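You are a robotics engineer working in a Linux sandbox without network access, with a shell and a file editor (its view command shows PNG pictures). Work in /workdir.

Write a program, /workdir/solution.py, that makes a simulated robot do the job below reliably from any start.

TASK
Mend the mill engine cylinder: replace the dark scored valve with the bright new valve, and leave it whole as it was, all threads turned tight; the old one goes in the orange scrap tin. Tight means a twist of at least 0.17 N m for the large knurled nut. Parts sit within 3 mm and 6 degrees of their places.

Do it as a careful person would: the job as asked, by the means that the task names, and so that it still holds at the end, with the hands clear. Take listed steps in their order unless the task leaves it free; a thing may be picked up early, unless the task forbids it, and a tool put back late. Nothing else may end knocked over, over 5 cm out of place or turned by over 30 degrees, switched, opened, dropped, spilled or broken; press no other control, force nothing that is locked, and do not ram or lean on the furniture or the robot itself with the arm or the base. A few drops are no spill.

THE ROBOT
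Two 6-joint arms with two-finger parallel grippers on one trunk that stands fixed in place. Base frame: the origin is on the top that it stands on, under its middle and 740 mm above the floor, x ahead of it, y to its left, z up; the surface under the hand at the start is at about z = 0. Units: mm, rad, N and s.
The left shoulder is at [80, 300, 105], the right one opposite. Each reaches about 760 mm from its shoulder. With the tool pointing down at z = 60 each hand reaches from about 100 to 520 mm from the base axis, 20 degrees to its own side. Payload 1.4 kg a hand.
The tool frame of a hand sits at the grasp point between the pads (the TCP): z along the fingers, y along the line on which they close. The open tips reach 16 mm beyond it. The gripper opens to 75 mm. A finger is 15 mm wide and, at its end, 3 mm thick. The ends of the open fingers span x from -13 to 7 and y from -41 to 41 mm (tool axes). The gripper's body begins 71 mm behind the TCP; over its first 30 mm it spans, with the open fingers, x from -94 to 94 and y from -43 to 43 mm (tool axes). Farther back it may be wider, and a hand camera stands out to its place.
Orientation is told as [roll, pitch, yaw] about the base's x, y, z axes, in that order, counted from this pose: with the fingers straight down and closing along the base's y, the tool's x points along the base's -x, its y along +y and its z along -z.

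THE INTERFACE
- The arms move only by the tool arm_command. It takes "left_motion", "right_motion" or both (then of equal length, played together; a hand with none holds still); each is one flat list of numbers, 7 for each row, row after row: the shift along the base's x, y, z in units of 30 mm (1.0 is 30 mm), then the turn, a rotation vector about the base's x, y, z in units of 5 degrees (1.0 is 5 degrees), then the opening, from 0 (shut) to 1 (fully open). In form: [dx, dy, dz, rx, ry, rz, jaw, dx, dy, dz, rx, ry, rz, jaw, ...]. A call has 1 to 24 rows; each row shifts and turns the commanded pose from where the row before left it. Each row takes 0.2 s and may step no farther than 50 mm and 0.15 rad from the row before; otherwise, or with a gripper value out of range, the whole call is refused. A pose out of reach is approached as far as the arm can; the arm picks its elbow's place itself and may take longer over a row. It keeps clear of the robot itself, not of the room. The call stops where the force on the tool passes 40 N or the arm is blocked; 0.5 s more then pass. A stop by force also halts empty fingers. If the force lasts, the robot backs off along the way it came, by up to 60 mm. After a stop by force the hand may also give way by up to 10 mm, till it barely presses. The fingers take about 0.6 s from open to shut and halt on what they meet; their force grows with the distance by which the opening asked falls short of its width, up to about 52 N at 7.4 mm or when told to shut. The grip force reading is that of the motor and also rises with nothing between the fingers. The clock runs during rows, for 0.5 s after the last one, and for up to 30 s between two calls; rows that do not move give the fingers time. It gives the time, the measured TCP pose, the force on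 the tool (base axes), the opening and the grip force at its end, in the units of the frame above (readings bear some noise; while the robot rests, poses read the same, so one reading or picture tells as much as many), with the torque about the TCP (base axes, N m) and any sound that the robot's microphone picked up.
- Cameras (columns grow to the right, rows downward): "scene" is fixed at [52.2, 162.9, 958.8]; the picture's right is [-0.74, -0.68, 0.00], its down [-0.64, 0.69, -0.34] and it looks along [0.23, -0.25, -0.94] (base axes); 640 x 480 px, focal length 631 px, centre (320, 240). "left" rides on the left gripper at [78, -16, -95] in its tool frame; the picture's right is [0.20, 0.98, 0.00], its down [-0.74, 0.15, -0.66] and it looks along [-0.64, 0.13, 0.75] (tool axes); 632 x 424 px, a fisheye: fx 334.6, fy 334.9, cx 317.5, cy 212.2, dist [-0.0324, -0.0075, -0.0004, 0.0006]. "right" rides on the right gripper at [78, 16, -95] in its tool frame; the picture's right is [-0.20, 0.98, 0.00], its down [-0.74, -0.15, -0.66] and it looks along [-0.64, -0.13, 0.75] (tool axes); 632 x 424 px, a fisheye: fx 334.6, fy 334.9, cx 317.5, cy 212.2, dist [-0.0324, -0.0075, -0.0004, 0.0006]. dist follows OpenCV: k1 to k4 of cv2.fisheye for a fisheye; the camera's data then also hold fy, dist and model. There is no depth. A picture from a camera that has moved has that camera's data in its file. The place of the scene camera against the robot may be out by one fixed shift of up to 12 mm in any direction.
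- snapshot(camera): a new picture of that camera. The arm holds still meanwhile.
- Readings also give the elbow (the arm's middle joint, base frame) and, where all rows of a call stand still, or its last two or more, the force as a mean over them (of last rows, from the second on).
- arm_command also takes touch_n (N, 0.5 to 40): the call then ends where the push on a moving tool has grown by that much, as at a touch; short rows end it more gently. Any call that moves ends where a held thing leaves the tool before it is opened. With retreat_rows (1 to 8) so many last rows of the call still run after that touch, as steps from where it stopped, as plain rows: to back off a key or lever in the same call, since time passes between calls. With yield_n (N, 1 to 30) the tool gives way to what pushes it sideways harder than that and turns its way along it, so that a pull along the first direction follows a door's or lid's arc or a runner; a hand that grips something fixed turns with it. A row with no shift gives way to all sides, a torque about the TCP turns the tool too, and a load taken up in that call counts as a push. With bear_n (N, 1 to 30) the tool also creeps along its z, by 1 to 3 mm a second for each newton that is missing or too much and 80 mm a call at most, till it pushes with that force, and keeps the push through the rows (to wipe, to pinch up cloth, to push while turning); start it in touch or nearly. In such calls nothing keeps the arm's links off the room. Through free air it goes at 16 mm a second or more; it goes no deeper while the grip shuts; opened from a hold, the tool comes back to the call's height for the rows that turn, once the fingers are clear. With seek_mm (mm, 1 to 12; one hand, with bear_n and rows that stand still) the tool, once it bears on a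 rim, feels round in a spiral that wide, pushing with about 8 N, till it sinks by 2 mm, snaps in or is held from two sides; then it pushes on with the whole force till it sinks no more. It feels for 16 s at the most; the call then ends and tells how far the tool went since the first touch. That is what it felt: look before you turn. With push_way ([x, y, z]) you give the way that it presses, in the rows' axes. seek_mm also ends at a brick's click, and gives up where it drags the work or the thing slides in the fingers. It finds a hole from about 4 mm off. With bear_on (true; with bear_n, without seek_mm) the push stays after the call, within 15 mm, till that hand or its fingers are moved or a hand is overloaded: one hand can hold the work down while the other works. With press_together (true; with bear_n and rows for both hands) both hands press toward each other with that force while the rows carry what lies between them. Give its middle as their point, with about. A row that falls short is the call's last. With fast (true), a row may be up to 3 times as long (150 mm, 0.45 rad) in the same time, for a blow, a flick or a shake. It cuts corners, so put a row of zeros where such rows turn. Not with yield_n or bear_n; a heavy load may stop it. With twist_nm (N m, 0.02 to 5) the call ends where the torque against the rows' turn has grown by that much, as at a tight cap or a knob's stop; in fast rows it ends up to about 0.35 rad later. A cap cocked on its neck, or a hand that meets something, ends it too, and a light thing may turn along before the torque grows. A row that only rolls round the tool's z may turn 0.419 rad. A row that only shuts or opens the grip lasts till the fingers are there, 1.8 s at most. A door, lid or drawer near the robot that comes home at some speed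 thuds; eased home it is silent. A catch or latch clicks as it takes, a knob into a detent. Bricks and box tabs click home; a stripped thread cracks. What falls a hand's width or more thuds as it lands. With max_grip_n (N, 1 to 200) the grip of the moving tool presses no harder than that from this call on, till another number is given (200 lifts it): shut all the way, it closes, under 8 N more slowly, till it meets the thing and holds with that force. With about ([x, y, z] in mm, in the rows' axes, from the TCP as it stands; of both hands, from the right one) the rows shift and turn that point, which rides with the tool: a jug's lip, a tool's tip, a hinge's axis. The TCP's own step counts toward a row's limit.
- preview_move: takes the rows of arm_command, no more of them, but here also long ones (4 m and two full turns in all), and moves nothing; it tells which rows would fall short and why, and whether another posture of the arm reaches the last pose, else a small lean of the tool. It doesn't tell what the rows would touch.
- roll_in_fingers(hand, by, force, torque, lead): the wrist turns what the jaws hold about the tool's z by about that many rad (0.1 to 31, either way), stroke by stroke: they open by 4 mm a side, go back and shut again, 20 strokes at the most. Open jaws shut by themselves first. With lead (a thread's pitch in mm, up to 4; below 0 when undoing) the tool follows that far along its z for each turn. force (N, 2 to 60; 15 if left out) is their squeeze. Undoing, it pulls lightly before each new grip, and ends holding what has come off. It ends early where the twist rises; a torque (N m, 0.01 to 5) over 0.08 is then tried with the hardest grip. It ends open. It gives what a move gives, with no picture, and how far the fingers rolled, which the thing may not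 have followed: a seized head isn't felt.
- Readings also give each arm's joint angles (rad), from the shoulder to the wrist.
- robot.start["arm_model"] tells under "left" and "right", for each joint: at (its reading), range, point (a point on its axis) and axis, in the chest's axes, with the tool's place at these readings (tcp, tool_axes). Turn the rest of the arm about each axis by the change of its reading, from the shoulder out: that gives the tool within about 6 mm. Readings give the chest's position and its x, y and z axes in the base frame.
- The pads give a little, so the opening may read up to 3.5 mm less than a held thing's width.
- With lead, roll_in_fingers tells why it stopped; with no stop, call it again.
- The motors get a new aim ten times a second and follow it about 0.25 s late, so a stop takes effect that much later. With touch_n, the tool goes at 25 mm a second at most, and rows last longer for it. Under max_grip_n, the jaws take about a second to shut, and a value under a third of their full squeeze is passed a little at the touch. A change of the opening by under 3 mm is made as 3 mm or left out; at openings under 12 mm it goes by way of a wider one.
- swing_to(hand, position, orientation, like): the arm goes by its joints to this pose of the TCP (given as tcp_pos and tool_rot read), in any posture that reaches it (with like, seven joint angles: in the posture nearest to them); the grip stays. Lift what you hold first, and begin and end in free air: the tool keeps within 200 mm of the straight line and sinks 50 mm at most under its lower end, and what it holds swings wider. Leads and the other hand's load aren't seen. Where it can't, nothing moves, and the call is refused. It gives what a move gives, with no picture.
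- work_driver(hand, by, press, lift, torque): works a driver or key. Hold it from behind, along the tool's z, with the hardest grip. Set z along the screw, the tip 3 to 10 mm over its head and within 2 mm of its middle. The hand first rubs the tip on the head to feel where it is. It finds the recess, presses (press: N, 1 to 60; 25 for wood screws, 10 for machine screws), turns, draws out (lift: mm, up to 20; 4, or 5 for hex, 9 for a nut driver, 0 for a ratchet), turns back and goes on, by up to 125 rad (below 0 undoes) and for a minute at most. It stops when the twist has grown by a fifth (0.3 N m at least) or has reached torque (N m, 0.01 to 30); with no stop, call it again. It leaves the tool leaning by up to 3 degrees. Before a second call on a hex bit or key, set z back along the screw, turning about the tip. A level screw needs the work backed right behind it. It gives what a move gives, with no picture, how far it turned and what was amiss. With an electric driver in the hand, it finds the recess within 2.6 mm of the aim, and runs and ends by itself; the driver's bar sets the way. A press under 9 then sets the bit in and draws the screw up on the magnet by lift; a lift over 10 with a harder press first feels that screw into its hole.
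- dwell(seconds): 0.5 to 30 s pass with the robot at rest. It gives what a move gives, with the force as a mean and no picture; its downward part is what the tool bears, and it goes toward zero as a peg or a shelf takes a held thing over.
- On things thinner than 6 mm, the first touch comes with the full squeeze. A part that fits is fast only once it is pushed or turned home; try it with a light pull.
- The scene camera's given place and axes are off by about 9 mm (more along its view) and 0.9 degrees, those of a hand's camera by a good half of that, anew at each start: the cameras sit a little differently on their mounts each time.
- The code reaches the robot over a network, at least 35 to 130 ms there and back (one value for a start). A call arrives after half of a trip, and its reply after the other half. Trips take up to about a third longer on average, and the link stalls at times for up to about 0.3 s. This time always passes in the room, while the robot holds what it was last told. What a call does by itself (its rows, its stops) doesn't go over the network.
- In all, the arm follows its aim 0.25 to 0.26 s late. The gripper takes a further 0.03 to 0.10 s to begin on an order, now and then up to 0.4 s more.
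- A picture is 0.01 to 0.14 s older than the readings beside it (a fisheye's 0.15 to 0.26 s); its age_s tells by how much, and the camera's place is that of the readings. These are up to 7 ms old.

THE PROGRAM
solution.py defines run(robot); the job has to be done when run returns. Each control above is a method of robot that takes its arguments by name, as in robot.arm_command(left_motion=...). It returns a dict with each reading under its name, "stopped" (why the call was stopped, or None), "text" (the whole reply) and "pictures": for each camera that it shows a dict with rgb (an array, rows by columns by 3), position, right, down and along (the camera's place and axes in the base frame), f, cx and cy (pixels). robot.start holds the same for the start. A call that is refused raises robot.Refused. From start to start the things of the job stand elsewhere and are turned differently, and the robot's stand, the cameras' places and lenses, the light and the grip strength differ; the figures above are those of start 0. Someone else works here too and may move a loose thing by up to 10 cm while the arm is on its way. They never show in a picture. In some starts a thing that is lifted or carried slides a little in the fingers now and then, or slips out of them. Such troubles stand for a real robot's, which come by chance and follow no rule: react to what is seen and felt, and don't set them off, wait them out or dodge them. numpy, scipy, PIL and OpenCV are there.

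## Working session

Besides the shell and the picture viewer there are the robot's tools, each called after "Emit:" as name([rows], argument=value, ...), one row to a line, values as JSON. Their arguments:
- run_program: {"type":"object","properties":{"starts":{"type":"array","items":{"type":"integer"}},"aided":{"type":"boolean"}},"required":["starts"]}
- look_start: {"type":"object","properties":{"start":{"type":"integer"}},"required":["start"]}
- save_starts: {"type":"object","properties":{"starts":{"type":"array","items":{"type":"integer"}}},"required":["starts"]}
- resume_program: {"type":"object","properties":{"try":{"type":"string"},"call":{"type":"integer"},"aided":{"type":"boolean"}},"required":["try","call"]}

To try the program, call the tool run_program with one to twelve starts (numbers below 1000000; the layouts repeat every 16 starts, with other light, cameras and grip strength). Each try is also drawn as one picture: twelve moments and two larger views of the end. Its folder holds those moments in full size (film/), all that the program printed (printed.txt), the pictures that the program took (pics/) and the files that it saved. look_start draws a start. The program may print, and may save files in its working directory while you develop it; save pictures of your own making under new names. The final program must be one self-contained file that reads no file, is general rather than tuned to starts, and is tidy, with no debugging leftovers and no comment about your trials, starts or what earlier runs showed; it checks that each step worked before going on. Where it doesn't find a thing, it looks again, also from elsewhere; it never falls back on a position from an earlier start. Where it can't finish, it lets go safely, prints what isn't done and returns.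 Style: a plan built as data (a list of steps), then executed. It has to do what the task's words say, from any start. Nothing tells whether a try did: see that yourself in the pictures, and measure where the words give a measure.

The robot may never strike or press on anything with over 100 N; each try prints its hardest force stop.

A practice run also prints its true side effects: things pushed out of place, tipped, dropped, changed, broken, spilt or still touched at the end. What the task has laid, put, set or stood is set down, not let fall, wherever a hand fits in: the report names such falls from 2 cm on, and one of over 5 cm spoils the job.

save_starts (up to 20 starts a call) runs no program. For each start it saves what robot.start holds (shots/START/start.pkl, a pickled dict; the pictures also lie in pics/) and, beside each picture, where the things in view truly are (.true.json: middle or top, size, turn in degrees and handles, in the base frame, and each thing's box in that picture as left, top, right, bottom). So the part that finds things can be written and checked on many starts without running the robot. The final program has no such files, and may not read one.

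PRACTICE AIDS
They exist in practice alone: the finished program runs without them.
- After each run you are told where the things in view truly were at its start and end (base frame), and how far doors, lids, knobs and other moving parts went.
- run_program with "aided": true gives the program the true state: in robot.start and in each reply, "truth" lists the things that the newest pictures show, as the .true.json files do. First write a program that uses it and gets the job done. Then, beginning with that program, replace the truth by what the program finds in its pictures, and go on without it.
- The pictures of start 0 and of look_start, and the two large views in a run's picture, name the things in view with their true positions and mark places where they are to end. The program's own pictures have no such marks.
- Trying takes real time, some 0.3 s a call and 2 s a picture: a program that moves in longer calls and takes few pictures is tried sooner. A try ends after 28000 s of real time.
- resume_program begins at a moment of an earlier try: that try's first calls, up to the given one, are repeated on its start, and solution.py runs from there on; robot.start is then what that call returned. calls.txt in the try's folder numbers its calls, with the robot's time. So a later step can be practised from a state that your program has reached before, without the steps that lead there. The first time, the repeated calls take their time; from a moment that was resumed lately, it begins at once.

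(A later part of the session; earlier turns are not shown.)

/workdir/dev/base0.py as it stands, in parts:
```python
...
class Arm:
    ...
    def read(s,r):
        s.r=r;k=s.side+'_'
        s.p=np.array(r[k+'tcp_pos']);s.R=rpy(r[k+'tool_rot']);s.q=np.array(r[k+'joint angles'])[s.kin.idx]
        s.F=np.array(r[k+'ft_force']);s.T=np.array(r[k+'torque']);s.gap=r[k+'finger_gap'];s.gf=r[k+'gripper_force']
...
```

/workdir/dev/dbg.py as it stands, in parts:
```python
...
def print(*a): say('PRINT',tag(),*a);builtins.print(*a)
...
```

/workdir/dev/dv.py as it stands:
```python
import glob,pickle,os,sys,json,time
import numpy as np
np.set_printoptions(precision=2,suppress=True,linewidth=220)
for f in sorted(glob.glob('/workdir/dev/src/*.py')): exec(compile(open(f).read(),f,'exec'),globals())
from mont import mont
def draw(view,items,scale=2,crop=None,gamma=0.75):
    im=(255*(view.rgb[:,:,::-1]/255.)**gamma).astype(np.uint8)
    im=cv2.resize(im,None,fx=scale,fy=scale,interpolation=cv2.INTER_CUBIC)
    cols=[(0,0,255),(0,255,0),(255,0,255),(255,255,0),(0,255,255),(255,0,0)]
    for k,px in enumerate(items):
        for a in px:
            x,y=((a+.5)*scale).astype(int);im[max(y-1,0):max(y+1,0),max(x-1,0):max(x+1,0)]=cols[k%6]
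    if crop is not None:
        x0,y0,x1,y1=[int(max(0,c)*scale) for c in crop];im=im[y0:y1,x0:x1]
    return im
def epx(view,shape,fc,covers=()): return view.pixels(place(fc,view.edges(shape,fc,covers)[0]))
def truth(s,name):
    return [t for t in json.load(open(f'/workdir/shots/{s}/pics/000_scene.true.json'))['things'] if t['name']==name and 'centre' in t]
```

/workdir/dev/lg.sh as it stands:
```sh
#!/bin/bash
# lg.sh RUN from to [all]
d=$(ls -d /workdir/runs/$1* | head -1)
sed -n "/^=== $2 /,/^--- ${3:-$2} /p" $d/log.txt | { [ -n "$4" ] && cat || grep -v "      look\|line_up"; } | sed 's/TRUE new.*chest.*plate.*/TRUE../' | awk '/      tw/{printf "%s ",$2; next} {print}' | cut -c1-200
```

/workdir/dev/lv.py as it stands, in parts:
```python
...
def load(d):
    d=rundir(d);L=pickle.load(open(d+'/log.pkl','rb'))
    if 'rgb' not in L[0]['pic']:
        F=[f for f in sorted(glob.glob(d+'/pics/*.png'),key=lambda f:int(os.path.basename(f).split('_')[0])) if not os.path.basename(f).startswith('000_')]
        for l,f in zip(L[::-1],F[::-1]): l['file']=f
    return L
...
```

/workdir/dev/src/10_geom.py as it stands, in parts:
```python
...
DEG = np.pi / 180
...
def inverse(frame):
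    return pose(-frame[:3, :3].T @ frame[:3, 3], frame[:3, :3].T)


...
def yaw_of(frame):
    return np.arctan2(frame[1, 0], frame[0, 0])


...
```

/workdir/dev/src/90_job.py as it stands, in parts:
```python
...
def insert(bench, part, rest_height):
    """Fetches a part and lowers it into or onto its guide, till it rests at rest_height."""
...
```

```bash
cd /workdir/dev; ./lg.sh 013_start56 6 6 all | head -40; python - <<'E'
import sys;sys.path.insert(0,'/workdir/dev')
import re
for s in (56,60,61):
    L=open(f'/workdir/runs/013_start{s}/log.txt').read().split('\n')
    for i,l in enumerate(L):
        if 'did not close' in l and 'PRINT' in l: print(s,L[i-2][:150]);print(L[i+1][:150])
E
```

```text
=== 6 scrap old valve #243 t=307 real 423
      look #246 t=312 l 0.82 at [174.2  51.  116.6] moved [ 5.9 -7.3  4.5]
      look #248 t=316 l 0.55 at [172.8  55.2 107.3] moved [-0.2  1.8 -1. ]
    work_out_pose #248 t=316 2 [197.9  73.7  22.7]/0.3/1.1 0.91
  inspect #248 t=316 tin [195.   77.5  23. ] left [197.9  73.7  23. ]/0.3/0.0 TRUE tin[200,75,23]/0/0
      look #251 t=323 l 0.64 at [ -0.3   0.7 151.4] moved [-0.3  1.3 -0.9]
      look #253 t=325 l 0.64 at [ -1.5  -0.2 124.8] moved [-1.2 -0.1 -0.6]
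    line_up #254 t=326 miss [ 0.5  0.5 -0.6 -0.   0.1 -0.2]
      look #256 t=327 l 0.61 at [ -0.3   0.4 106.5] moved [-0.5  0.3  0.7]
      look #261 t=330 l 0.61 at [  0.2   0.  102.3] moved [ 0.8 -1.  -0.1]
    line_up #261 t=330 miss [-0.2 -0.   0.7 -0.1 -0.3  0.1]
    close_on #262 t=331 RAISED the fingers did not close on the old valve
  grasp #262 t=331 RAISED the fingers did not close on the old valve
PRINT #262 t=331 scrap: the fingers did not close on the old valve
    let_go #263 t=332 l p[  0.2  -0.5 102.6] z[-0.3  0. ] yaw-0 F[-0. -1. -1.] Tz0.00 gap45.4/0
      look #267 t=337 l 0.64 at [ -1.4   0.9 146.2] moved [ 1.2  0.7 -0.2]
      look #269 t=338 l 0.63 at [ -1.5   0.3 121.9] moved [-0.8 -0.2 -0.2]
    line_up #269 t=338 miss [ 1.5 -0.3 -0.2  0.3 -0.2 -0.1]
      look #271 t=340 l 0.60 at [ -1.3   0.  104.9] moved [-1.4  0.6  0.3]
    line_up #272 t=341 miss [-0.2 -0.1  0.6 -0.4  0.   0.2]
    close_on #273 t=342 RAISED the fingers did not close on the old valve
  grasp #273 t=342 RAISED the fingers did not close on the old valve
PRINT #273 t=342 scrap: the fingers did not close on the old valve
    let_go #274 t=343 l p[ -0.3   0.2 102.2] z[0.  0.3] yaw-0 F[ 0. -0.  0.] Tz0.00 gap45.4/0
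      look #278 t=348 l 0.66 at [  0.1  -0.8 150.1] moved [ 1.   0.5 -0.2]
      look #280 t=349 l 0.64 at [  0.5  -0.6 122. ] moved [-0.4 -0.7 -0.2]
    line_up #280 t=349 miss [-0.5  0.6 -0.2  0.1 -0.   0.2]
      look #282 t=351 l 0.61 at [  1.3   0.1 105.7] moved [ 0.4 -0.7  0.4]
      look #287 t=354 l 0.60 at [  0.3   0.1 103.9] moved [-0.8  0.4 -0.1]
    line_up #287 t=354 miss [-0.3 -0.1 -0.9  0.   0.1  0.2]
    close_on #288 t=355 l p[  0.2  -0.2 103.9] z[ 0.1 -0.1] yaw-0 F[-0.  0.  0.] Tz0.02 gap21.4/53 TRUE old[0,0,91]/0/0
      look #292 t=358 l 0.73 at [  0.3   0.1 123.5] moved [ 0.8  1.  -0.3] held 0.62 [-0.  -0.1 13.4] [-3.  -0.3]
  grasp #292 t=358 old valve l p[  0.3   0.1 123.5] z[ 0. -0.] yaw-0 F[-1.  0. -2.] Tz0.01 gap21.4/53 TRUE old[0,0,110]/-1/0
      look #294 t=362 l 0.81 at [191.   64.4  86.1] moved [ 1.4 -4.   1. ] held 0.70 [-0.1  0.1 13.2] [-3.1 -0.3]
    watch #294 t=362 tin [204.5  78.1  19.7]/-0.2/0.5 TRUE tin[200,75,23]/0/0
    touch_down #297 t=367 2.9 l p[199.   72.6  43.2] z[19.6 15. ] yaw37 F[-0.  0.  4.] Tz0.02 gap21.4/54 [203.5  76.2  31.4]/37.3/22.4 TRUE old[204,75,28]/37/25
    let_go #298 t=368 l p[197.8  71.6  42.1] z[19.2 14.7] yaw37 F[ 1. -1.  1.] Tz0.05 gap35.4/0
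  put_down #299 t=369 l p[197.2  70.7  88.5] z[19.2 14.7] yaw37 F[-3.  2. -1.] Tz-0.02 gap35.4/0 TRUE..
      look #300 t=369 l 0.72 at [198.   70.6  85.6] moved [ 0.7 -0.1 -2.9]
    watch #300 t=369 old valve [202.3  73.6  27.6]/38.0/4.2 TRUE old[205,75,25]/37/0
56     close_on #262 t=331 RAISED the fingers did not close on the old valve
    let_go #263 t=332 l p[  0.2  -0.5 102.6] z[-0.3  0. ] yaw-0 F[-0. -1. -1.] Tz0.00 gap45.4/0
56     close_on #273 t=342 RAISED the fingers did not close on the old valve
    let_go #274 t=343 l p[ -0.3   0.2 102.2] z[0.  0.3] yaw-0 F[ 0. -0.  0.] Tz0.00 gap45.4/0
60     close_on #278 t=340 RAISED the fingers did not close on the old valve
    let_go #279 t=341 l p[ -0.   -1.  102.8] z[ 0.  -0.2] yaw-0 F[ 0.  0. -1.] Tz0.01 gap45.4/0
61     close_on #292 t=355 RAISED the fingers did not close on the old valve
    let_go #293 t=357 l p[  0.3  -0.4 102.5] z[-0.3 -0.2] yaw0 F[-1.  1. -1.] Tz-0.02 gap45.4/0
```

```bash
cd /workdir/dev; ./lg.sh 013_start58 7 7 all | cut -c1-170 | head -100
```

```text
=== 7 put_back new valve #309 t=372 real 509
      look #312 t=375 l 0.73 at [113.2 -46.7  83.8] moved [-0.5  3.   2. ]
      look #314 t=380 l 0.67 at [110.1 -48.5  82.3] moved [ 1.3 -2.2  0.9]
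    work_out_pose #314 t=380 2 [109.4 -46.1  20.1]/140.5/0.3 0.54
    work_out_pose #314 t=380 2 [108.3 -45.9  19. ]/-2.1/115.7 0.47
  inspect #314 t=380 new valve [115.  -50.   20.5] left [109.4 -46.1  20.5]/-39.5/0.0 TRUE new[109,-47,21]/140/0
      look #317 t=388 l 0.54 at [111.4 -44.6  77.8] moved [-1.1  2.4 -1.6]
    watch #317 t=388 new valve [109.7 -46.9  21.8]/-39.5/1.5 TRUE new[109,-47,21]/140/0
      look #319 t=390 l 0.50 at [110.9 -47.5  53.1] moved [-0.7  0.   0.6]
    watch #319 t=390 new valve [110.  -47.2  21. ]/-38.8/1.7 TRUE new[109,-47,21]/140/0
    line_up #319 t=390 miss [ 0.8 -1.  -1.1 -0.2  0.1  1.1]
      look #321 t=392 l 0.46 at [112.7 -48.3  34.7] moved [0.8 0.4 1.7]
    watch #321 t=392 new valve [109.9 -47.2  21.6]/-40.0/0.7 TRUE new[109,-47,21]/140/0
    line_up #322 t=392 miss [-0.5  0.1  0.5  0.1 -0.   0.3]
    close_on #323 t=394 l p[111.3 -48.8  31.6] z[-7.8  6.4] yaw-40 F[ 1. -2.  1.] Tz0.01 gap21.6/50 TRUE new[108,-48,21]/139/0
      look #325 t=395 l 0.68 at [110.2 -48.5  74.7] moved [-0.7 -0.5  0.5] held 0.68 [ 0.  -0.  10.4] [ 8.3 -0.3]
  grasp #325 t=395 new valve l p[110.2 -48.5  74.7] z[-8.1  6.3] yaw-40 F[ 0.  0. -1.] Tz0.02 gap21.6/50 TRUE new[109,-48,63]/139/0
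      look #327 t=399 l 0.77 at [  6.    0.5 153.1] moved [ 4.2 -0.5  1. ] held 0.74 [ 0.2 -0.1 10.2] [ 8.2 -0.3]
      look #329 t=402 l 0.66 at [  0.3  -0.3 105.7] moved [-1.1 -0.1  0.4] held 0.70 [ 0.3 -0.  10.1] [ 8.2 -0.3]
      look #334 t=406 l 0.67 at [  1.6   0.9 104. ] moved [-0.7  0.9 -0.7] held 0.73 [ 0.1  0.  10.3] [ 8.2 -0.3]
      look #339 t=409 l 0.66 at [  2.2  -0.  106.6] moved [ 0.9 -0.3  0.5] held 0.76 [ 0.   0.1 10.4] [ 8.2 -0.3]
    line_up #343 t=412 miss [-0.7  0.1  0.9 -0.   0.1 -0. ]
    touch_down #344 t=414 2.7 l p[  2.4   0.6 103.5] z[-8.  -0.2] yaw0 F[ 0. -2.  2.] Tz-0.01 gap21.6/50 [ 1.   0.6 93.2]/0.1/0.3 TRUE new[0,0,93]/-180/2
      look #345 t=414 l 0.67 at [  1.9   0.3 103.3] moved [-0.5 -0.3 -0.2] held 0.74 [-0.1  0.1 10.6] [ 8.2 -0.3]
      look #347 t=415 l 0.65 at [  1.6  -0.1 107.3] moved [ 0.4 -0.3 -0.1] held 0.77 [-0.   0.1 10.5] [ 8.2 -0.3]
      look #352 t=418 l 0.67 at [  1.8  -0.2 105.9] moved [0.5 0.4 0.1] held 0.75 [-0.2  0.2 10.7] [ 8.2 -0.3]
    line_up #356 t=421 miss [ 0.7  0.   0.3  0.  -0.  -0. ]
    touch_down #358 t=424 1.5 l p[  2.    0.9 102.7] z[-7.7 -0. ] yaw0 F[ 0. -2.  6.] Tz-0.04 gap21.6/50 [ 0.7  1.1 92. ]/0.1/0.6 TRUE new[0,0,93]/-180/2
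      look #359 t=424 l 0.69 at [  1.1   0.3 103.1] moved [-0.9 -0.6  0.4] held 0.71 [-0.2  0.1 10.7] [ 8.3 -0.3]
      look #361 t=425 l 0.65 at [  0.9  -0.1 104.9] moved [ 0.4  1.1 -0.4] held 0.74 [-0.   0.1 10.5] [ 8.3 -0.3]
      look #366 t=428 l 0.67 at [  2.5   0.  105.9] moved [-0.9  0.5 -0.1] held 0.77 [ 0.   0.  10.4] [ 8.3 -0.3]
    line_up #366 t=428 miss [ 0.2  0.  -0.1  0.  -0.2 -0. ]
    touch_down #368 t=431 2.0 l p[  3.1   0.9 102.9] z[-7.9 -0.1] yaw0 F[-0.  0.  2.] Tz-0.03 gap21.6/50 [ 1.6  0.9 92.5]/0.0/0.5 TRUE new[1,0,93]/-180/2
      look #369 t=431 l 0.66 at [  2.8  -0.1 103.3] moved [-0.3 -1.   0.4] held 0.73 [ 0.   0.  10.5] [ 8.2 -0.3]
      look #371 t=432 l 0.66 at [ -0.   -0.1 104.7] moved [ 1.5 -0.4 -0.5] held 0.70 [-0.1  0.2 10.6] [ 8.3 -0.3]
      look #376 t=435 l 0.67 at [ -0.3   0.8 106.5] moved [-0.3  0.5  0.4] held 0.74 [-0.1  0.2 10.6] [ 8.3 -0.3]
    line_up #378 t=437 miss [-0.2 -0.1 -0.3  0.   0.2 -0.2]
    touch_down #380 t=440 2.1 l p[  1.2   0.4 103.1] z[-8.  -0.2] yaw0 F[ 0. -1.  4.] Tz-0.03 gap21.6/50 [-0.1  0.5 92.6]/0.1/0.4 TRUE new[-1,0,93]/-180/2
      look #381 t=440 l 0.68 at [  0.7   0.3 103.1] moved [-0.6 -0.1 -0. ] held 0.71 [ 0.1  0.  10.4] [ 8.3 -0.3]
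      look #383 t=441 l 0.68 at [  0.2   1.  105.8] moved [ 0.5 -0.1  0.3] held 0.73 [-0.1  0.2 10.6] [ 8.3 -0.3]
      look #388 t=444 l 0.67 at [  0.6   1.3 106.3] moved [ 0.2  0.3 -0.2] held 0.73 [-0.1  0.2 10.6] [ 8.3 -0.3]
    line_up #392 t=447 miss [-0.1 -0.1  0.1  0.1 -0.   0.1]
    touch_down #394 t=450 2.4 l p[  1.    0.9 103.4] z[-8.2 -0.3] yaw0 F[-0. -1.  4.] Tz-0.02 gap21.6/50 [-0.4  1.  92.9]/-0.1/0.1 TRUE new[-1,0,93]/-180/2
      look #395 t=450 l 0.67 at [  0.3   0.6 103.6] moved [-0.7 -0.2  0.3] held 0.72 [ 0.1 -0.  10.3] [ 8.3 -0.3]
      look #397 t=451 l 0.65 at [ -0.1  -0.5 104.4] moved [-0.5  1.   0.2] held 0.69 [ 0.2  0.  10.2] [ 8.3 -0.3]
      look #402 t=454 l 0.65 at [  2.1  -1.3 104.8] moved [ 0.5 -0.7 -0.6] held 0.73 [ 0.1  0.1 10.4] [ 8.2 -0.3]
    line_up #405 t=457 miss [-0.2  0.3  0.1 -0.1  0.  -0.1]
    touch_down #407 t=460 2.0 l p[  1.4  -0.3 102.7] z[-8.2  0. ] yaw0 F[ 0. -1.  4.] Tz0.04 gap21.6/50 [-0.1 -0.2 92.5]/0.1/0.4 TRUE new[0,0,93]/-180/2
      look #408 t=460 l 0.68 at [  1.5  -0.4 103. ] moved [ 0.1 -0.1  0.3] held 0.75 [ 0.1  0.  10.4] [ 8.2 -0.3]
      look #410 t=461 l 0.65 at [  2.1  -0.1 104.7] moved [-0.3  0.8 -0.2] held 0.73 [ 0.1  0.  10.3] [ 8.2 -0.3]
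      look #415 t=464 l 0.67 at [  3.4  -0.1 104.5] moved [-0.4 -0.3 -0.4] held 0.75 [ 0.1  0.  10.3] [ 8.2 -0.3]
      look #420 t=467 l 0.67 at [  3.6  -0.  105.1] moved [0.4 0.2 0.4] held 0.75 [ 0.2  0.  10.2] [ 8.2 -0.3]
    line_up #424 t=470 miss [-0.3 -0.3 -0.8 -0.   0.1  0. ]
    touch_down #425 t=472 4.3 l p[  4.9   0.9 104.9] z[-7.9 -0.1] yaw0 F[1. 1. 1.] Tz0.02 gap21.6/50 [ 3.3  0.9 94.8]/-0.1/0.4 TRUE new[3,0,94]/-180/2
      look #426 t=472 l 0.66 at [  4.3   0.4 104.8] moved [-0.6 -0.5 -0.1] held 0.74 [ 0.3 -0.1 10.1] [ 8.1 -0.3]
      look #428 t=473 l 0.68 at [  1.2   1.3 105.2] moved [ 2.2 -1.3 -0.8] held 0.70 [ 0.3 -0.1 10.1] [ 8.1 -0.3]
      look #433 t=476 l 0.67 at [ -1.8   0.8 106.6] moved [-0.6  0.7  0.8] held 0.72 [ 0.2  0.  10.2] [ 8.2 -0.3]
      look #435 t=477 l 0.66 at [ -1.6   1.  106. ] moved [-1.3  0.8  0.5] held 0.70 [ 0.2  0.  10.3] [ 8.2 -0.3]
      look #440 t=480 l 0.67 at [ -0.2   0.2 104.8] moved [ 0.8 -0.4 -0.5] held 0.71 [ 0.1  0.  10.3] [ 8.2 -0.3]
    line_up #444 t=484 miss [-0.5  0.6  0.2  0.1 -0.  -0. ]
    touch_down #446 t=486 2.5 l p[  0.3   0.7 103.2] z[-7.6  0.1] yaw0 F[-0. -2.  4.] Tz0.03 gap21.6/50 [-1.2  0.8 93. ]/0.1/0.7 TRUE new[-1,0,93]/-180/2
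      look #447 t=486 l 0.69 at [  0.4   0.3 103.1] moved [ 0.1 -0.4 -0.1] held 0.71 [ 0.2 -0.  10.3] [ 8.2 -0.3]
      look #449 t=487 l 0.67 at [  0.3   1.3 106.5] moved [0.6 0.1 0.7] held 0.74 [ 0.2  0.1 10.2] [ 8.2 -0.3]
      look #454 t=491 l 0.67 at [  1.6   3.  105.6] moved [-1.   0.5 -0.4] held 0.74 [ 0.2  0.1 10.3] [ 8.1 -0.3]
    line_up #455 t=492 miss [ 0.1 -0.2  0.  -0.2  0.1  0.1]
    touch_down #456 t=493 4.5 l p[  2.1   2.8 105.1] z[-8.   0.1] yaw0 F[ 2. -2.  5.] Tz0.00 gap21.6/50 [ 0.5  2.9 95. ]/-0.1/0.5 TRUE new[0,3,95]/-180/2
      look #457 t=493 l 0.67 at [  1.6   2.9 105.1] moved [-0.5  0.1 -0. ] held 0.74 [ 0.1  0.1 10.4] [ 8.1 -0.3]
      look #459 t=494 l 0.65 at [ -0.1  -2.  105.2] moved [-0.   0.7 -0.1] held 0.69 [-0.1  0.2 10.6] [ 8.2 -0.3]
      look #464 t=497 l 0.67 at [  1.6  -3.1 106.3] moved [ 0.7 -0.7  0.2] held 0.74 [-0.1  0.3 10.7] [ 8.2 -0.3]
    line_up #465 t=498 miss [-0.1  0.2  0.1  0.   0.2  0.1]
    touch_down #466 t=500 4.1 l p[  1.8  -2.  105.2] z[-8.  -0.3] yaw0 F[ 1. -1.  6.] Tz0.01 gap21.6/50 [ 0.4 -1.8 94.6]/-0.1/0.2 TRUE new[0,-3,95]/-180/2
      look #467 t=500 l 0.69 at [  1.7  -2.8 105.4] moved [-0.1 -0.8  0.2] held 0.74 [-0.   0.2 10.5] [ 8.1 -0.3]
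  insert #467 t=500 RAISED the new valve does not go in
PRINT #467 t=500 put_back: the new valve does not go in
      look #470 t=503 l 0.77 at [  1.7   0.2 149.7] moved [ 1.8 -0.  -0.7] held 0.73 [-0.1  0.1 10.6] [ 8.1 -0.3]
      look #472 t=506 l 0.67 at [ -0.3  -0.7 107. ] moved [-1.2  0.1  0.5] held 0.75 [ 0.1  0.1 10.4] [ 8.1 -0.3]
      look #477 t=509 l 0.67 at [  1.1   0.7 103.9] moved [-0.6  1.  -0.4] held 0.73 [ 0.1  0.1 10.4] [ 8.1 -0.3]
      look #481 t=511 l 0.67 at [  1.5   0.  105.5] moved [-0.2  0.1 -0.2] held 0.77 [ 0.2  0.  10.2] [ 8.1 -0.3]
    line_up #481 t=511 miss [ 0.2  0.   0.2  0.   0.  -0.3]
    touch_down #483 t=514 2.1 l p[  1.7   0.7 102.7] z[-7.9 -0.1] yaw0 F[ 2. -2.  3.] Tz0.03 gap21.6/50 [ 0.   0.7 92.6]/0.1/0.3 TRUE new[0,0,93]/-180/2
      look #484 t=514 l 0.67 at [  1.4   0.2 103.1] moved [-0.3 -0.6  0.5] held 0.73 [-0.   0.  10.5] [ 8.1 -0.3]
      look #486 t=515 l 0.66 at [  1.5  -1.2 104.8] moved [ 0.8  0.3 -0.1] held 0.74 [ 0.2  0.  10.3] [ 8.1 -0.3]
      look #489 t=517 l 0.68 at [  2.   -0.2 105.3] moved [ 0.4  0.1 -0.3] held 0.74 [ 0.1 -0.1 10.3] [ 8.1 -0.3]
    line_up #493 t=520 miss [-0.   0.2  0.9  0.1  0.2  0.1]
    touch_down #495 t=523 2.1 l p[  2.    0.5 102.8] z[-7.8 -0. ] yaw0 F[ 0. -2.  3.] Tz0.00 gap21.6/50 [ 0.5  0.4 92.6]/0.1/0.4 TRUE new[0,0,93]/-180/2
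      look #496 t=523 l 0.65 at [  1.5  -0.3 102.9] moved [-0.4 -0.8  0.1] held 0.73 [ 0.2 -0.  10.3] [ 8.1 -0.3]
      look #498 t=524 l 0.65 at [  1.4  -0.4 105.4] moved [-0.4  1.   0.1] held 0.76 [ 0.2 -0.1 10.2] [ 8.1 -0.3]
      look #503 t=527 l 0.67 at [  3.    1.  104.9] moved [ 0.1  0.1 -0.1] held 0.72 [ 0.3 -0.1 10.1] [ 8.1 -0.3]
    line_up #507 t=530 miss [ 1.1  0.7  0.2  0.  -0.  -0.2]
    touch_down #509 t=533 2.2 l p[  3.1   0.3 102.7] z[-7.9 -0.2] yaw0 F[ 1. -1.  4.] Tz0.01 gap21.6/50 [ 1.5  0.2 92.7]/0.2/0.3 TRUE new[1,0,93]/-180/2
      look #510 t=533 l 0.67 at [  2.6  -0.2 103. ] moved [-0.6 -0.5  0.3] held 0.71 [ 0.3 -0.1 10.1] [ 8.1 -0.3]
      look #512 t=534 l 0.68 at [  1.1  -0.8 104.5] moved [ 1.6 -0.6 -1.2] held 0.73 [ 0.2  0.  10.2] [ 8.1 -0.3]
      look #517 t=537 l 0.67 at [ -0.7   0.2 105.5] moved [-0.   0.3  0.5] held 0.72 [ 0.1  0.1 10.3] [ 8.1 -0.3]
    line_up #518 t=538 miss [ 0.3  0.1 -0.2  0.1  0.1  0.1]
    touch_down #520 t=541 2.5 l p[  1.1   0.9 103.2] z[-7.7 -0.2] yaw0 F[ 0. -2.  4.] Tz0.00 gap21.6/50 [-0.4  1.  93. ]/0.1/0.5 TRUE new[-2,1,93]/-180/2
      look #521 t=541 l 0.69 at [  0.1   0.8 103.4] moved [-1.  -0.1  0.2] held 0.69 [ 0.2  0.1 10.3] [ 8.1 -0.3]
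      look #523 t=542 l 0.68 at [ -0.2   0.5 106.1] moved [-0.1  0.8  0. ] held 0.74 [ 0.1  0.1 10.4] [ 8.1 -0.3]
      look #528 t=545 l 0.68 at [  1.5   0.9 105.5] moved [ 0.5 -0.4  0.1] held 0.74 [ 0.1 -0.  10.3] [ 8.1 -0.3]
    line_up #528 t=545 miss [ 0.1  0.4  0.2  0.  -0.2 -0.2]
    touch_down #530 t=548 2.1 l p[  1.4   1.8 102.8] z[-7.9 -0.4] yaw0 F[ 1. -3.  6.] Tz0.01 gap21.6/50 [-0.2  1.7 92.6]/0.2/0.1 TRUE new[0,0,93]/-180/2
```

```bash
cd /workdir/dev; ./lg.sh 013_start55 7 7 | grep -v "watch\|work_out" | cut -c1-190 | head -70; echo; ./lg.sh 013_start60 7 7 | grep "PRINT\|seating\|grasp\|let_go" | cut -c1-190
```

```text
=== 7 put_back new valve #305 t=389 real 519
  inspect #310 t=399 new valve [ 112.5 -117.5    8.5] left [ 120.6 -111.1    8.5]/99.2/180.0 TRUE new[119,-109,9]/101/180
    close_on #326 t=419 l p[ 111.7 -111.5   17.1] z[35.4  9. ] yaw14 F[ 0.  1. -0.] Tz-0.04 gap23.2/59 TRUE new[119,-109,9]/102/180
  grasp #328 t=421 new valve l p[ 106.9 -112.1   56.3] z[34.3  8.8] yaw14 F[-1.  0. -1.] Tz0.01 gap23.2/59 TRUE new[115,-110,47]/103/178
    touch_down #334 t=436 -0.3 l p[-165.2  -39.4   35. ] z[ 35.4 -11.1] yaw163 F[1. 0. 2.] Tz-0.04 gap23.2/59 [-159.1  -41.2   24.1]/-107.1/100.0 TRUE new[-158,-41,24]/-107/100
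    let_go #335 t=437 l p[-164.2  -41.1   34.9] z[ 35.4 -11.4] yaw163 F[ 0. -0.  0.] Tz0.01 gap37.2/0
  put_down #336 t=439 l p[-162.5  -44.2   80.5] z[ 35.5 -11.8] yaw163 F[-0.  1. -2.] Tz0.03 gap37.2/0 TRUE..
  relay #336 t=439 new valve TRUE new[-159,-40,23]/-107/90
  inspect #342 t=452 new valve [-159.1  -41.2   20.5] left [-159.1  -39.6   23. ]/-106.7/90.0 TRUE new[-159,-40,23]/-107/90
    close_on #359 t=476 l p[-151.3  -44.8   33. ] z[-31.5   9.4] yaw163 F[ 0. -0.  0.] Tz0.05 gap23.2/59 TRUE new[-159,-41,23]/-106/90
  grasp #361 t=478 new valve l p[-152.4  -44.1   76.7] z[-31.4   9.1] yaw163 F[-0. -1. -2.] Tz0.05 gap23.2/59 TRUE new[-160,-42,66]/-106/90
    touch_down #366 t=487 -1.5 l p[-165.9  -39.6   31.8] z[31.8 -9.8] yaw163 F[-0.  1.  4.] Tz-0.01 gap23.2/59 [-158.9  -41.3   22.3]/-107.3/19.6 TRUE new[-159,-41,23]/-107/20
    let_go #367 t=488 l p[-165.9  -39.8   31.7] z[31.7 -9.7] yaw163 F[ 1.  1. -1.] Tz-0.01 gap37.2/0
  put_down #368 t=490 l p[-166.1  -40.5   75.7] z[31.7 -9.6] yaw163 F[ 0. -0. -1.] Tz-0.01 gap37.2/0 TRUE..
  relay #368 t=490 new valve TRUE new[-161,-40,21]/-110/0
  inspect #373 t=500 new valve [-158.9  -41.3   20.5] left [-160.6  -39.8   20.5]/-109.5/0.0 TRUE new[-161,-40,21]/-110/0
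    close_on #385 t=515 l p[-161.2  -40.3   32.4] z[0.2 0. ] yaw72 F[-1. -1.  0.] Tz0.03 gap21.2/59 TRUE new[-161,-40,21]/-109/0
  grasp #387 t=516 new valve l p[-161.2  -40.4   75.2] z[ 0.5 -0. ] yaw72 F[ 0. -0. -1.] Tz0.02 gap21.2/59 TRUE new[-161,-40,63]/-109/0
    touch_down #417 t=546 0.2 l p[ -1.    0.4 103.5] z[ 3.2 -0. ] yaw1 F[ 1. -1.  4.] Tz-0.01 gap21.2/58 [ 0.2  0.6 90.7]/-179.8/0.5 TRUE new[0,0,91]/179/3
    touch_down #419 t=548 0.1 l p[ -1.   -0.3 103.4] z[ 3.1 -0. ] yaw0 F[-0. -1.  4.] Tz0.00 gap21.2/59 [ 0.2 -0.2 90.6]/-179.9/0.4 TRUE new[0,0,91]/179/3
    let_go #420 t=549 l p[ -0.8  -0.6 103.5] z[ 3.1 -0.2] yaw0 F[-1. -0.  0.] Tz0.01 gap38.4/0
  insert #420 t=549 new valve TRUE new[0,0,91]/179/0
    seating_error #424 t=556 0.61 [ 0.  -0.6 91. ]/179.8/3.7 TRUE new[0,0,91]/179/0
PRINT #424 t=556 put_back: the new valve does not sit right
    let_go #425 t=557 l p[  1.    0.9 153.3] z[0.1 0.1] yaw90 F[-2.  2. -1.] Tz0.04 gap56.4/0
    close_on #452 t=581 l p[  4.3   0.  102.8] z[0.  0.1] yaw-1 F[ 1. -1.  1.] Tz0.03 gap21.2/59 TRUE new[0,0,91]/179/0
  grasp #454 t=583 new valve l p[  3.   -1.2 147.6] z[-0.1 -0.2] yaw-1 F[-0.  2. -2.] Tz0.01 gap21.2/59 TRUE new[-1,-1,133]/179/0
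    touch_down #465 t=593 3.6 l p[  4.4   0.9 107.7] z[2.1 0.1] yaw-0 F[ 0. -0.  1.] Tz0.04 gap21.2/59 [ 0.6  0.9 94.1]/180.0/0.3 TRUE new[0,1,94]/-180/2
    touch_down #478 t=603 4.5 l p[  6.3   1.8 108. ] z[2.6 0.3] yaw-0 F[-0. -2.  4.] Tz0.02 gap21.2/59 [ 2.1  1.8 95. ]/-179.9/0.9 TRUE new[3,1,94]/-180/3
    touch_down #487 t=611 1.2 l p[  4.8   0.  104.8] z[ 1.8 -0.3] yaw-0 F[-0.  0.  4.] Tz0.03 gap21.2/59 [ 0.5 -0.1 91.7]/-180.0/0.2 TRUE new[0,0,91]/-180/2
    touch_down #501 t=622 2.1 l p[  4.2   0.5 105.4] z[ 2.3 -0. ] yaw-0 F[ 1. -1.  2.] Tz0.02 gap21.2/59 [-0.3  0.2 92.6]/180.0/0.4 TRUE new[0,0,91]/-180/2
    touch_down #521 t=638 0.2 l p[  3.4   0.3 104.2] z[ 2.1 -0.2] yaw-0 F[ 0. -2.  5.] Tz-0.01 gap21.2/59 [-0.6  0.4 90.7]/180.0/0.2 TRUE new[0,0,91]/-180/2
    touch_down #529 t=644 4.8 l p[  3.7   0.  104.7] z[ 1.3 -0.1] yaw-0 F[ 0. -1.  6.] Tz0.00 gap21.2/59 [ 0.7 -0.1 95.2]/179.9/0.4 TRUE new[-1,0,91]/-180/1
    touch_down #538 t=651 4.6 l p[  4.9   0.  104.7] z[ 0.7 -0.5] yaw-1 F[1. 0. 2.] Tz-0.02 gap21.2/59 [ 1.8 -0.2 95.2]/179.7/0.3 TRUE new[1,0,91]/179/1
    touch_down #561 t=668 5.1 l p[  2.5   0.2 105. ] z[ 1.1 -0.3] yaw-1 F[-1. -4.  4.] Tz0.04 gap21.2/60 [-0.7 -0.  95.6]/179.8/0.2 TRUE new[-1,0,91]/179/1
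    touch_down #589 t=688 4.4 l p[  3.2   0.8 104.4] z[ 0.8 -0.8] yaw-0 F[-5. -4.  4.] Tz0.17 gap21.2/59 [ 0.1  0.6 94.9]/179.9/0.3 TRUE new[-1,1,91]/-180/1
    touch_down #617 t=709 4.3 l p[  3.1  -1.  104.2] z[ 0.9 -0.1] yaw-0 F[ 1. -3.  6.] Tz0.03 gap21.2/59 [-0.1 -1.2 94.8]/-179.9/0.3 TRUE new[-2,0,91]/-180/1
  insert #618 t=709 RAISED the new valve does not go in
PRINT #618 t=709 put_back: the new valve does not go in
    touch_down #643 t=732 -0.0 l p[  3.3   0.1 105. ] z[ 2.5 -0.4] yaw-1 F[ 0. -1.  5.] Tz-0.03 gap21.2/59 [-0.1  0.2 90.5]/179.9/0.1 TRUE new[-1,1,91]/179/3
    touch_down #647 t=735 4.5 l p[  4.3   0.8 104.7] z[ 1.5 -0.8] yaw-0 F[ 0. -2.  5.] Tz0.00 gap21.2/59 [ 1.5  0.6 94.9]/-179.8/0.5 TRUE new[-2,1,91]/-180/2
    touch_down #652 t=739 4.5 l p[  4.1   0.1 104.6] z[ 1.  -0.5] yaw-1 F[-0. -2.  6.] Tz0.03 gap21.2/59 [ 1.1 -0.1 95. ]/179.9/0.1 TRUE new[-1,1,91]/179/1
    touch_down #670 t=752 4.5 l p[  2.8   0.9 104.6] z[ 1.1 -0.6] yaw-0 F[ 0. -2.  4.] Tz0.02 gap21.2/60 [-0.2  0.7 95. ]/-179.9/0.2 TRUE new[-2,1,91]/-180/2
    touch_down #683 t=762 4.3 l p[  3.6   1.1 104.3] z[ 1.1 -0.6] yaw-0 F[ 0. -4.  4.] Tz0.07 gap21.2/59 [ 0.5  0.9 94.8]/-179.8/0.2 TRUE new[-2,1,91]/-180/1
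    touch_down #696 t=772 4.7 l p[  3.2   0.7 104.6] z[ 1.  -0.3] yaw-0 F[ 1. -3.  5.] Tz0.02 gap21.2/59 [-0.1  0.6 95.2]/-179.8/0.3 TRUE new[-2,0,91]/179/1
    touch_down #714 t=785 4.2 l p[  4.9   0.4 104. ] z[ 0.7 -0.6] yaw-1 F[ 0. -2.  6.] Tz-0.03 gap21.2/59 [ 1.5  0.2 94.7]/179.9/0.1 TRUE new[0,0,91]/179/1
    touch_down #732 t=798 4.8 l p[  2.5   0.7 104.7] z[ 1.1 -0.5] yaw-1 F[-1. -4.  4.] Tz0.07 gap21.2/59 [-0.7  0.5 95.3]/-180.0/0.3 TRUE new[-2,1,91]/179/2
    touch_down #760 t=819 4.3 l p[  3.4   0.9 104.2] z[ 0.7 -1.1] yaw-1 F[-4. -5.  7.] Tz0.12 gap21.2/59 [ 0.1  0.8 94.8]/180.0/0.4 TRUE new[-2,1,91]/-180/2
    touch_down #788 t=840 4.7 l p[  3.3  -0.1 104.5] z[ 0.9 -0.2] yaw-1 F[ 0. -2.  4.] Tz-0.02 gap21.2/58 [ 0.1 -0.2 95.1]/-180.0/0.4 TRUE new[-2,1,91]/179/1
  insert #789 t=840 RAISED the new valve does not go in
PRINT #789 t=840 put_back: the new valve does not go in
    touch_down #812 t=862 0.6 l p[  4.4   0.  104.7] z[ 1.4 -0.5] yaw-1 F[ 1. -1.  1.] Tz-0.02 gap21.2/59 [ 0.2  0.1 91.1]/179.9/0.1 TRUE new[-1,1,91]/179/2
    touch_down #820 t=868 4.4 l p[  4.    0.6 104.5] z[ 0.5 -0.3] yaw-1 F[ 2. -2.  2.] Tz0.00 gap21.2/59 [ 1.   0.5 94.8]/180.0/0.4 TRUE new[-2,1,91]/179/1
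    touch_down #828 t=874 4.4 l p[  4.4   1.  104.6] z[ 0.3 -0.3] yaw-1 F[ 1. -1.  3.] Tz-0.02 gap21.2/59 [ 1.4  1.  94.9]/180.0/0.3 TRUE new[-2,1,91]/179/1
    touch_down #841 t=884 4.4 l p[  3.6   0.8 104.5] z[ 0.6 -0.6] yaw-1 F[ 1. -3.  3.] Tz0.01 gap21.2/59 [ 0.6  0.7 94.8]/-180.0/0.4 TRUE new[-2,1,91]/179/1
    touch_down #849 t=890 4.5 l p[  3.5   1.4 104.5] z[ 0.1 -0.8] yaw-1 F[-1. -3.  2.] Tz0.04 gap21.2/59 [ 0.2  1.3 95. ]/-179.9/0.2 TRUE new[-2,1,91]/179/1
    touch_down #867 t=904 4.9 l p[  3.4   0.5 104.8] z[ 0.2 -0.3] yaw-1 F[ 0. -2.  1.] Tz0.02 gap21.2/60 [ 0.2  0.4 95.3]/180.0/0.3 TRUE new[-2,1,91]/179/1
    touch_down #885 t=917 3.5 l p[  4.8   0.3 103.6] z[ 0.3 -0.3] yaw-1 F[ 1. -2.  5.] Tz0.02 gap21.2/59 [ 1.7  0.3 94. ]/-180.0/0.4 TRUE new[-1,1,91]/179/1
    touch_down #903 t=930 4.8 l p[  2.2   0.4 105. ] z[ 0.3 -0.4] yaw-1 F[-0. -4.  3.] Tz0.06 gap21.2/59 [-0.9  0.3 95.3]/-179.9/0.3 TRUE new[-2,1,91]/179/1
    touch_down #931 t=951 4.3 l p[  3.    1.2 104.5] z[ 0.1 -0.8] yaw-1 F[-3. -5.  2.] Tz0.08 gap21.2/59 [-0.1  1.1 94.8]/-179.9/0.2 TRUE new[-3,1,91]/179/1
    touch_down #959 t=972 4.6 l p[  4.   -0.4 104.5] z[ 0.4 -0.1] yaw-1 F[ 1. -0.  3.] Tz0.01 gap21.2/59 [ 0.7 -0.5 95.1]/-179.9/0.5 TRUE new[-3,1,91]/179/1
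  insert #960 t=972 RAISED the new valve does not go in
PRINT #960 t=972 put_back: the new valve does not go in
    touch_down #977 t=990 -0.1 l p[  3.6  -0.4 104.7] z[ 2.  -0.7] yaw-1 F[ 0. -1.  5.] Tz0.00 gap21.2/59 [-0.1 -0.4 90.4]/-179.9/0.2 TRUE new[-3,1,91]/179/3
    touch_down #979 t=991 0.3 l p[  3.6  -0.2 105.2] z[ 2.  -0.5] yaw-1 F[ 0. -1.  6.] Tz-0.03 gap21.2/59 [ 0.1 -0.2 90.7]/-180.0/0.4 TRUE new[-3,1,91]/179/3
    let_go #980 t=992 l p[  2.3   0.3 105.5] z[ 1.9 -0.6] yaw-1 F[ 0. -0. -0.] Tz-0.03 gap38.4/0
  insert #980 t=992 new valve TRUE new[-3,1,91]/-180/0
    seating_error #984 t=999 0.34 [-1.  0. 91.]/-179.9/2.0 TRUE new[-3,1,91]/-180/0
--- 7 True #984 t=999 cyl [305.4  86.9] -87.8 off [-30   8 -11 -14  45  -8   0   0   0   0   0   0] TRUE..

  grasp #373 t=473 new valve l p[149.3 -67.1  76.9] z[-0.8  0.1] yaw74 F[-2.  2. -1.] Tz0.01 gap21.6/54 TRUE new[148,-68,62]/73/0
    let_go #394 t=495 l p[ -0.8  -0.1 107.4] z[ 3.  -0.3] yaw-0 F[-0. -1.  1.] Tz0.02 gap38.4/0
    seating_error #398 t=501 0.61 [-0.9 -0.5 91.2]/0.4/3.7 TRUE new[-1,0,91]/-1/0
PRINT #398 t=501 put_back: the new valve does not sit right
    let_go #399 t=503 l p[  0.8  -1.2 150.4] z[-0.2  0.2] yaw89 F[-0. -0. -1.] Tz0.03 gap56.3/0
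  grasp #428 t=527 new valve l p[  1.6   0.4 151.3] z[0.2 0.2] yaw0 F[-1.  1. -1.] Tz0.04 gap21.3/54 TRUE new[-1,0,136]/0/0
PRINT #628 t=661 put_back: the new valve does not go in
    let_go #648 t=680 l p[ -0.2   0.3 107.7] z[-0.6  0.2] yaw-0 F[-0.  0. -2.] Tz0.00 gap38.4/0
    seating_error #652 t=686 0.48 [-0.3 -0.5 91.5]/0.7/2.4 TRUE new[-1,0,91]/0/0
```

```bash
cd /workdir/dev; ./lg.sh 013_start62 0 0 all | cut -c1-190 | head -30
```

```text
=== 0 find_cylinder None #0 t=0 real 0
    calibrate_mount #8 t=6 0.82 [-2.3 -1.4  2.   0.1 -0.2  0.1]
      look #11 t=9 l 0.46 at [-11.7 -36.1 162.3] moved [  1.1 -16.1  -5.2]
      look #13 t=14 l 0.36 at [ -5.4   3.7 161.3] moved [-3.8  3.8 -6.3]
      look #16 t=22 l 0.36 at [  0.   -8.4 179.2] moved [ 0.2 -8.5 14.5]
PRINT #16 t=22 find_cylinder: the cylinder is not where it seemed to be
    let_go #17 t=23 l p[ -0.4  -8.3 179.3] z[3.5 1.7] yaw-24 F[ 0. -1. -1.] Tz0.02 gap63.2/0
      look #21 t=28 l 0.42 at [-18.3 -36.5 183.1] moved [  5.9 -21.9  14.3]
      look #23 t=33 l 0.00 at [  0.7  -0.1 167. ] moved [0. 0. 0.]
      look #26 t=40 l 0.00 at [ -1.4  -1.6 167.1] moved [0. 0. 0.]
PRINT #26 t=40 find_cylinder: the cylinder is not where it seemed to be
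      look #30 t=45 l 0.42 at [-19.1 -12.5 171.1] moved [ -2.3 -17.2   3.6]
      look #32 t=49 l 0.00 at [  2.7   0.  167.3] moved [0. 0. 0.]
      look #35 t=57 l 0.00 at [ -1.   -1.7 166.7] moved [0. 0. 0.]
PRINT #35 t=57 find_cylinder: the cylinder is not where it seemed to be
      look #39 t=61 l 0.36 at [-20.2  28.3 161.6] moved [ 2.7  6.9 -6. ]
      look #41 t=66 l 0.00 at [  0.1   0.3 166.1] moved [0. 0. 0.]
      look #44 t=73 l 0.00 at [ -2.5  -2.9 165.8] moved [0. 0. 0.]
PRINT #44 t=73 find_cylinder: the cylinder is not where it seemed to be
      look #48 t=78 l 0.36 at [-22.1  27.3 167.2] moved [ 8.5  5.4 -0. ]
      look #50 t=83 l 0.00 at [  1.7   0.6 166.7] moved [0. 0. 0.]
      look #53 t=90 l 0.00 at [ -1.4  -2.8 165.3] moved [0. 0. 0.]
PRINT #53 t=90 find_cylinder: the cylinder is not where it seemed to be
      look #57 t=95 l 0.36 at [-23.   26.3 166.3] moved [ 7.   5.  -0.7]
      look #59 t=100 l 0.00 at [  1.1   1.2 165.8] moved [0. 0. 0.]
      look #62 t=107 l 0.00 at [ -2.7  -3.2 164.1] moved [0. 0. 0.]
PRINT #62 t=107 find_cylinder: the cylinder is not where it seemed to be
--- 0 False #62 t=107 cyl [220.2 127.8] -88.9 off [  4   9 -27  62 -85  63   0   0   0   0   0   0] TRUE..
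```

```bash
cd /workdir/dev; python lv.py 013_start62 10,11,13,16 1; grep -n '"blue mill' -A0 /workdir/runs/013_start62/log.txt | head -2; python - <<'E'
import sys;sys.path.insert(0,'/workdir/dev')
from lv import *
L=load('013_start62')
for l in L[:8]:
    print(l['n'],l['side'],[ (t['centre'],t['yaw']) for t in l['truth'] if t['name']=='blue mill cylinder'], None if 'root' not in l else (inverse(l['root'])[:2,3],yaw_of(inverse(l['root']))/DEG))
E
```

```text
1 scene [([290.0, 125.0, 68.0], -90.0)] None
4 left [([290.0, 125.0, 68.0], -90.0)] (array([284., 120.]), np.float64(-90.00000000000001))
6 left [([290.0, 125.0, 68.0], -90.0)] (array([284., 120.]), np.float64(-90.00000000000001))
8 left [([290.0, 125.0, 68.0], -90.0)] (array([284., 120.]), np.float64(-90.00000000000001))
10 left [([290.0, 125.0, 68.0], -90.0)] (array([284., 120.]), np.float64(-90.00000000000001))
11 left [([290.0, 125.0, 68.0], -90.0)] (array([285.03, 135.41]), np.float64(-91.89620920276224))
13 left [([290.0, 125.0, 68.0], -90.0)] (array([287.83, 132.1 ]), np.float64(-90.59717695036771))
16 left [([290.0, 125.0, 68.0], -90.0)] (array([286.56, 130.24]), np.float64(-89.47553345568988))
```

View /tmp/a.png

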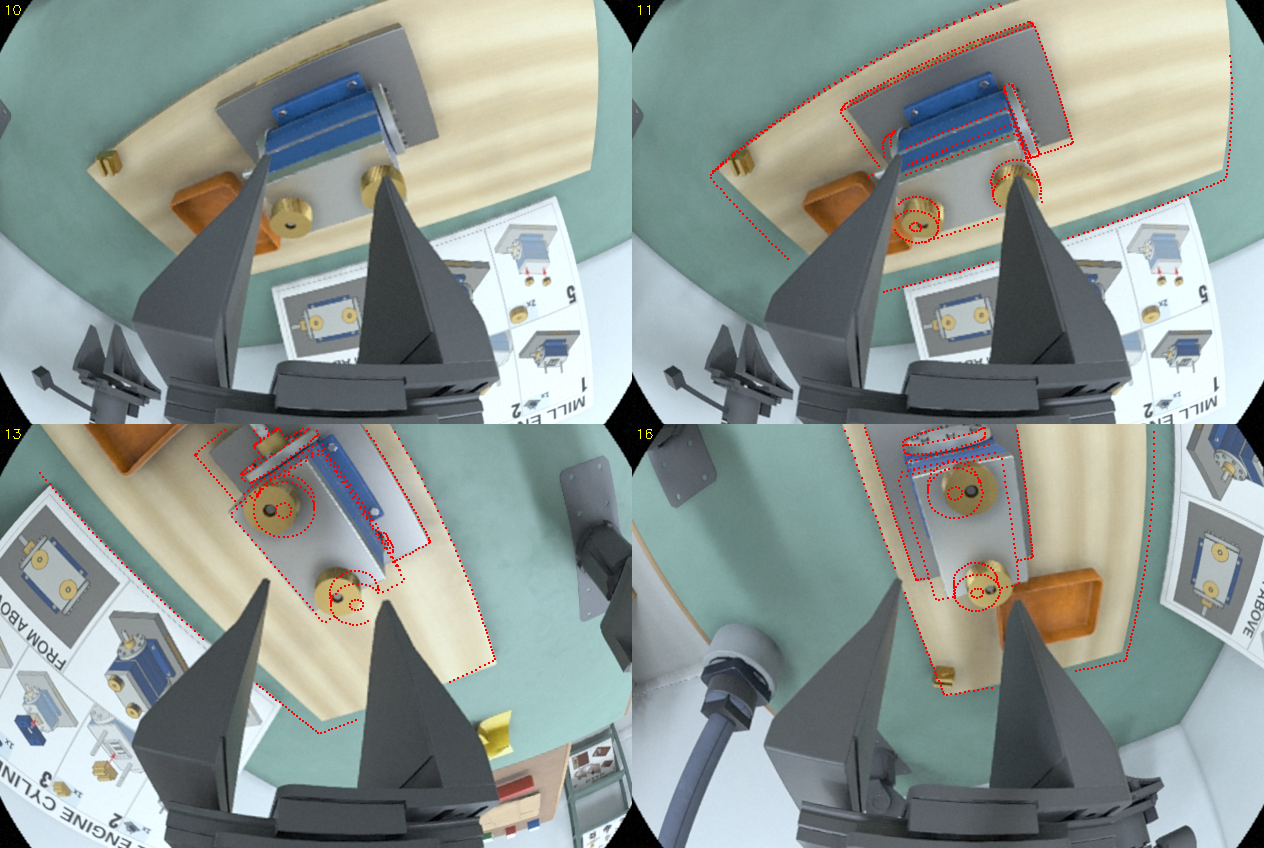

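```bash
cd /workdir; ls shots | tr '\n' ' '; python - <<'E'
import json,glob,pickle
L=pickle.load(open('/workdir/runs/013_start62/log.pkl','rb'))
for t in L[0]['truth']: print({k:v for k,v in t.items() if k in('name','centre','top','size','yaw')})
for s in range(16):
    f=glob.glob(f'/workdir/shots/{s}/pics/*scene*.true.json')
    if not f: continue
    T=json.load(open(f[0]));T=T if isinstance(T,list) else T.get('things',T)
    print(s,[(t['name'][:12],t.get('centre',t.get('top')),t.get('size'),t.get('yaw')) for t in T if 'board' in t['name'] or 'cylinder' in t['name']])
E
```

```text
0 1 10 1005 11 12 13 14 15 16 2 21 23 25 3 37 39 4 5 500007 6 7 8 9 {'name': 'bright new valve', 'centre': [228.0, -97.0, 21.0], 'size': [24.0, 22.0, 17.0], 'yaw': 62.0}
{'name': 'blue valve chest', 'centre': [290.0, 125.0, 92.0], 'size': [78.0, 50.0, 20.0], 'yaw': -90.0}
{'name': 'bright chest plate', 'centre': [290.0, 125.0, 107.0], 'size': [78.0, 50.0, 10.0], 'yaw': -90.0}
{'name': 'large knurled nut', 'centre': [290.0, 154.0, 118.0], 'size': [25.0, 25.0, 13.0], 'yaw': -90.0}
{'name': 'large knurled nut', 'centre': [290.0, 96.0, 118.0], 'size': [25.0, 25.0, 13.0], 'yaw': -90.0}
{'name': 'orange scrap tin', 'top': [356.0, -26.0, 16.0], 'size': [96.0, 66.0], 'yaw': -3.0}
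{'name': 'valve repair board', 'centre': [345.0, 125.0, 6.0], 'size': [540.0, 250.0, 12.0], 'yaw': -90.0}
{'name': 'blue mill cylinder', 'centre': [290.0, 125.0, 68.0], 'size': [156.0, 104.0, 111.0], 'yaw': -90.0}
{'name': 'valve leaflet', 'centre': [610.0, 139.0, 133.0], 'size': [420.0, 193.0, 265.0], 'yaw': -88.0}
{'name': 'orange scrap tin', 'centre': [356.0, -26.0, 23.0], 'size': [110.0, 80.0, 22.0], 'yaw': -3.0}
{'name': 'yellow duster', 'centre': [329.0, 606.0, 13.0]}
0 [('valve repair', [295.0, 25.0, 6.0], [540.0, 250.0, 12.0], -90.0), ('blue mill cy', [240.0, 25.0, 68.0], [156.0, 104.0, 111.0], -90.0)]
1 [('valve repair', [295.0, 125.0, 6.0], [540.0, 250.0, 12.0], -90.0), ('blue mill cy', [240.0, 125.0, 68.0], [156.0, 104.0, 111.0], -90.0)]
2 [('valve repair', [345.0, 75.0, 6.0], [540.0, 250.0, 12.0], -90.0), ('blue mill cy', [290.0, 75.0, 68.0], [156.0, 104.0, 111.0], -90.0)]
3 [('valve repair', [345.0, 75.0, 6.0], [540.0, 250.0, 12.0], -90.0), ('blue mill cy', [290.0, 75.0, 68.0], [156.0, 104.0, 111.0], -90.0)]
4 [('valve repair', [345.0, 75.0, 6.0], [540.0, 250.0, 12.0], -90.0), ('blue mill cy', [290.0, 75.0, 68.0], [156.0, 104.0, 111.0], -90.0)]
5 [('valve repair', [345.0, 75.0, 6.0], [540.0, 250.0, 12.0], -90.0), ('blue mill cy', [290.0, 75.0, 68.0], [156.0, 104.0, 111.0], -90.0)]
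6 [('valve repair', [345.0, 75.0, 6.0], [540.0, 250.0, 12.0], -90.0), ('blue mill cy', [290.0, 75.0, 68.0], [156.0, 104.0, 111.0], -90.0)]
7 [('valve repair', [345.0, 75.0, 6.0], [540.0, 250.0, 12.0], -90.0), ('blue mill cy', [290.0, 75.0, 68.0], [156.0, 104.0, 111.0], -90.0)]
8 [('valve repair', [345.0, 75.0, 6.0], [540.0, 250.0, 12.0], -90.0), ('blue mill cy', [290.0, 75.0, 68.0], [156.0, 104.0, 111.0], -90.0)]
9 [('valve repair', [345.0, 75.0, 6.0], [540.0, 250.0, 12.0], -90.0), ('blue mill cy', [290.0, 75.0, 68.0], [156.0, 104.0, 111.0], -90.0)]
10 [('valve repair', [345.0, 125.0, 6.0], [540.0, 250.0, 12.0], -90.0), ('blue mill cy', [290.0, 125.0, 68.0], [156.0, 104.0, 111.0], -90.0)]
11 [('valve repair', [245.0, 25.0, 6.0], [540.0, 250.0, 12.0], -90.0), ('blue mill cy', [190.0, 25.0, 68.0], [156.0, 104.0, 111.0], -90.0)]
12 [('valve repair', [345.0, 75.0, 6.0], [540.0, 250.0, 12.0], -90.0), ('blue mill cy', [290.0, 75.0, 68.0], [156.0, 104.0, 111.0], -90.0)]
13 [('valve repair', [345.0, 75.0, 6.0], [540.0, 250.0, 12.0], -90.0), ('blue mill cy', [290.0, 75.0, 68.0], [156.0, 104.0, 111.0], -90.0)]
14 [('valve repair', [345.0, 125.0, 6.0], [540.0, 250.0, 12.0], -90.0), ('blue mill cy', [290.0, 125.0, 68.0], [156.0, 104.0, 111.0], -90.0)]
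15 [('valve repair', [295.0, 175.0, 6.0], [540.0, 250.0, 12.0], -90.0), ('blue mill cy', [240.0, 175.0, 68.0], [156.0, 104.0, 111.0], -90.0)]
```

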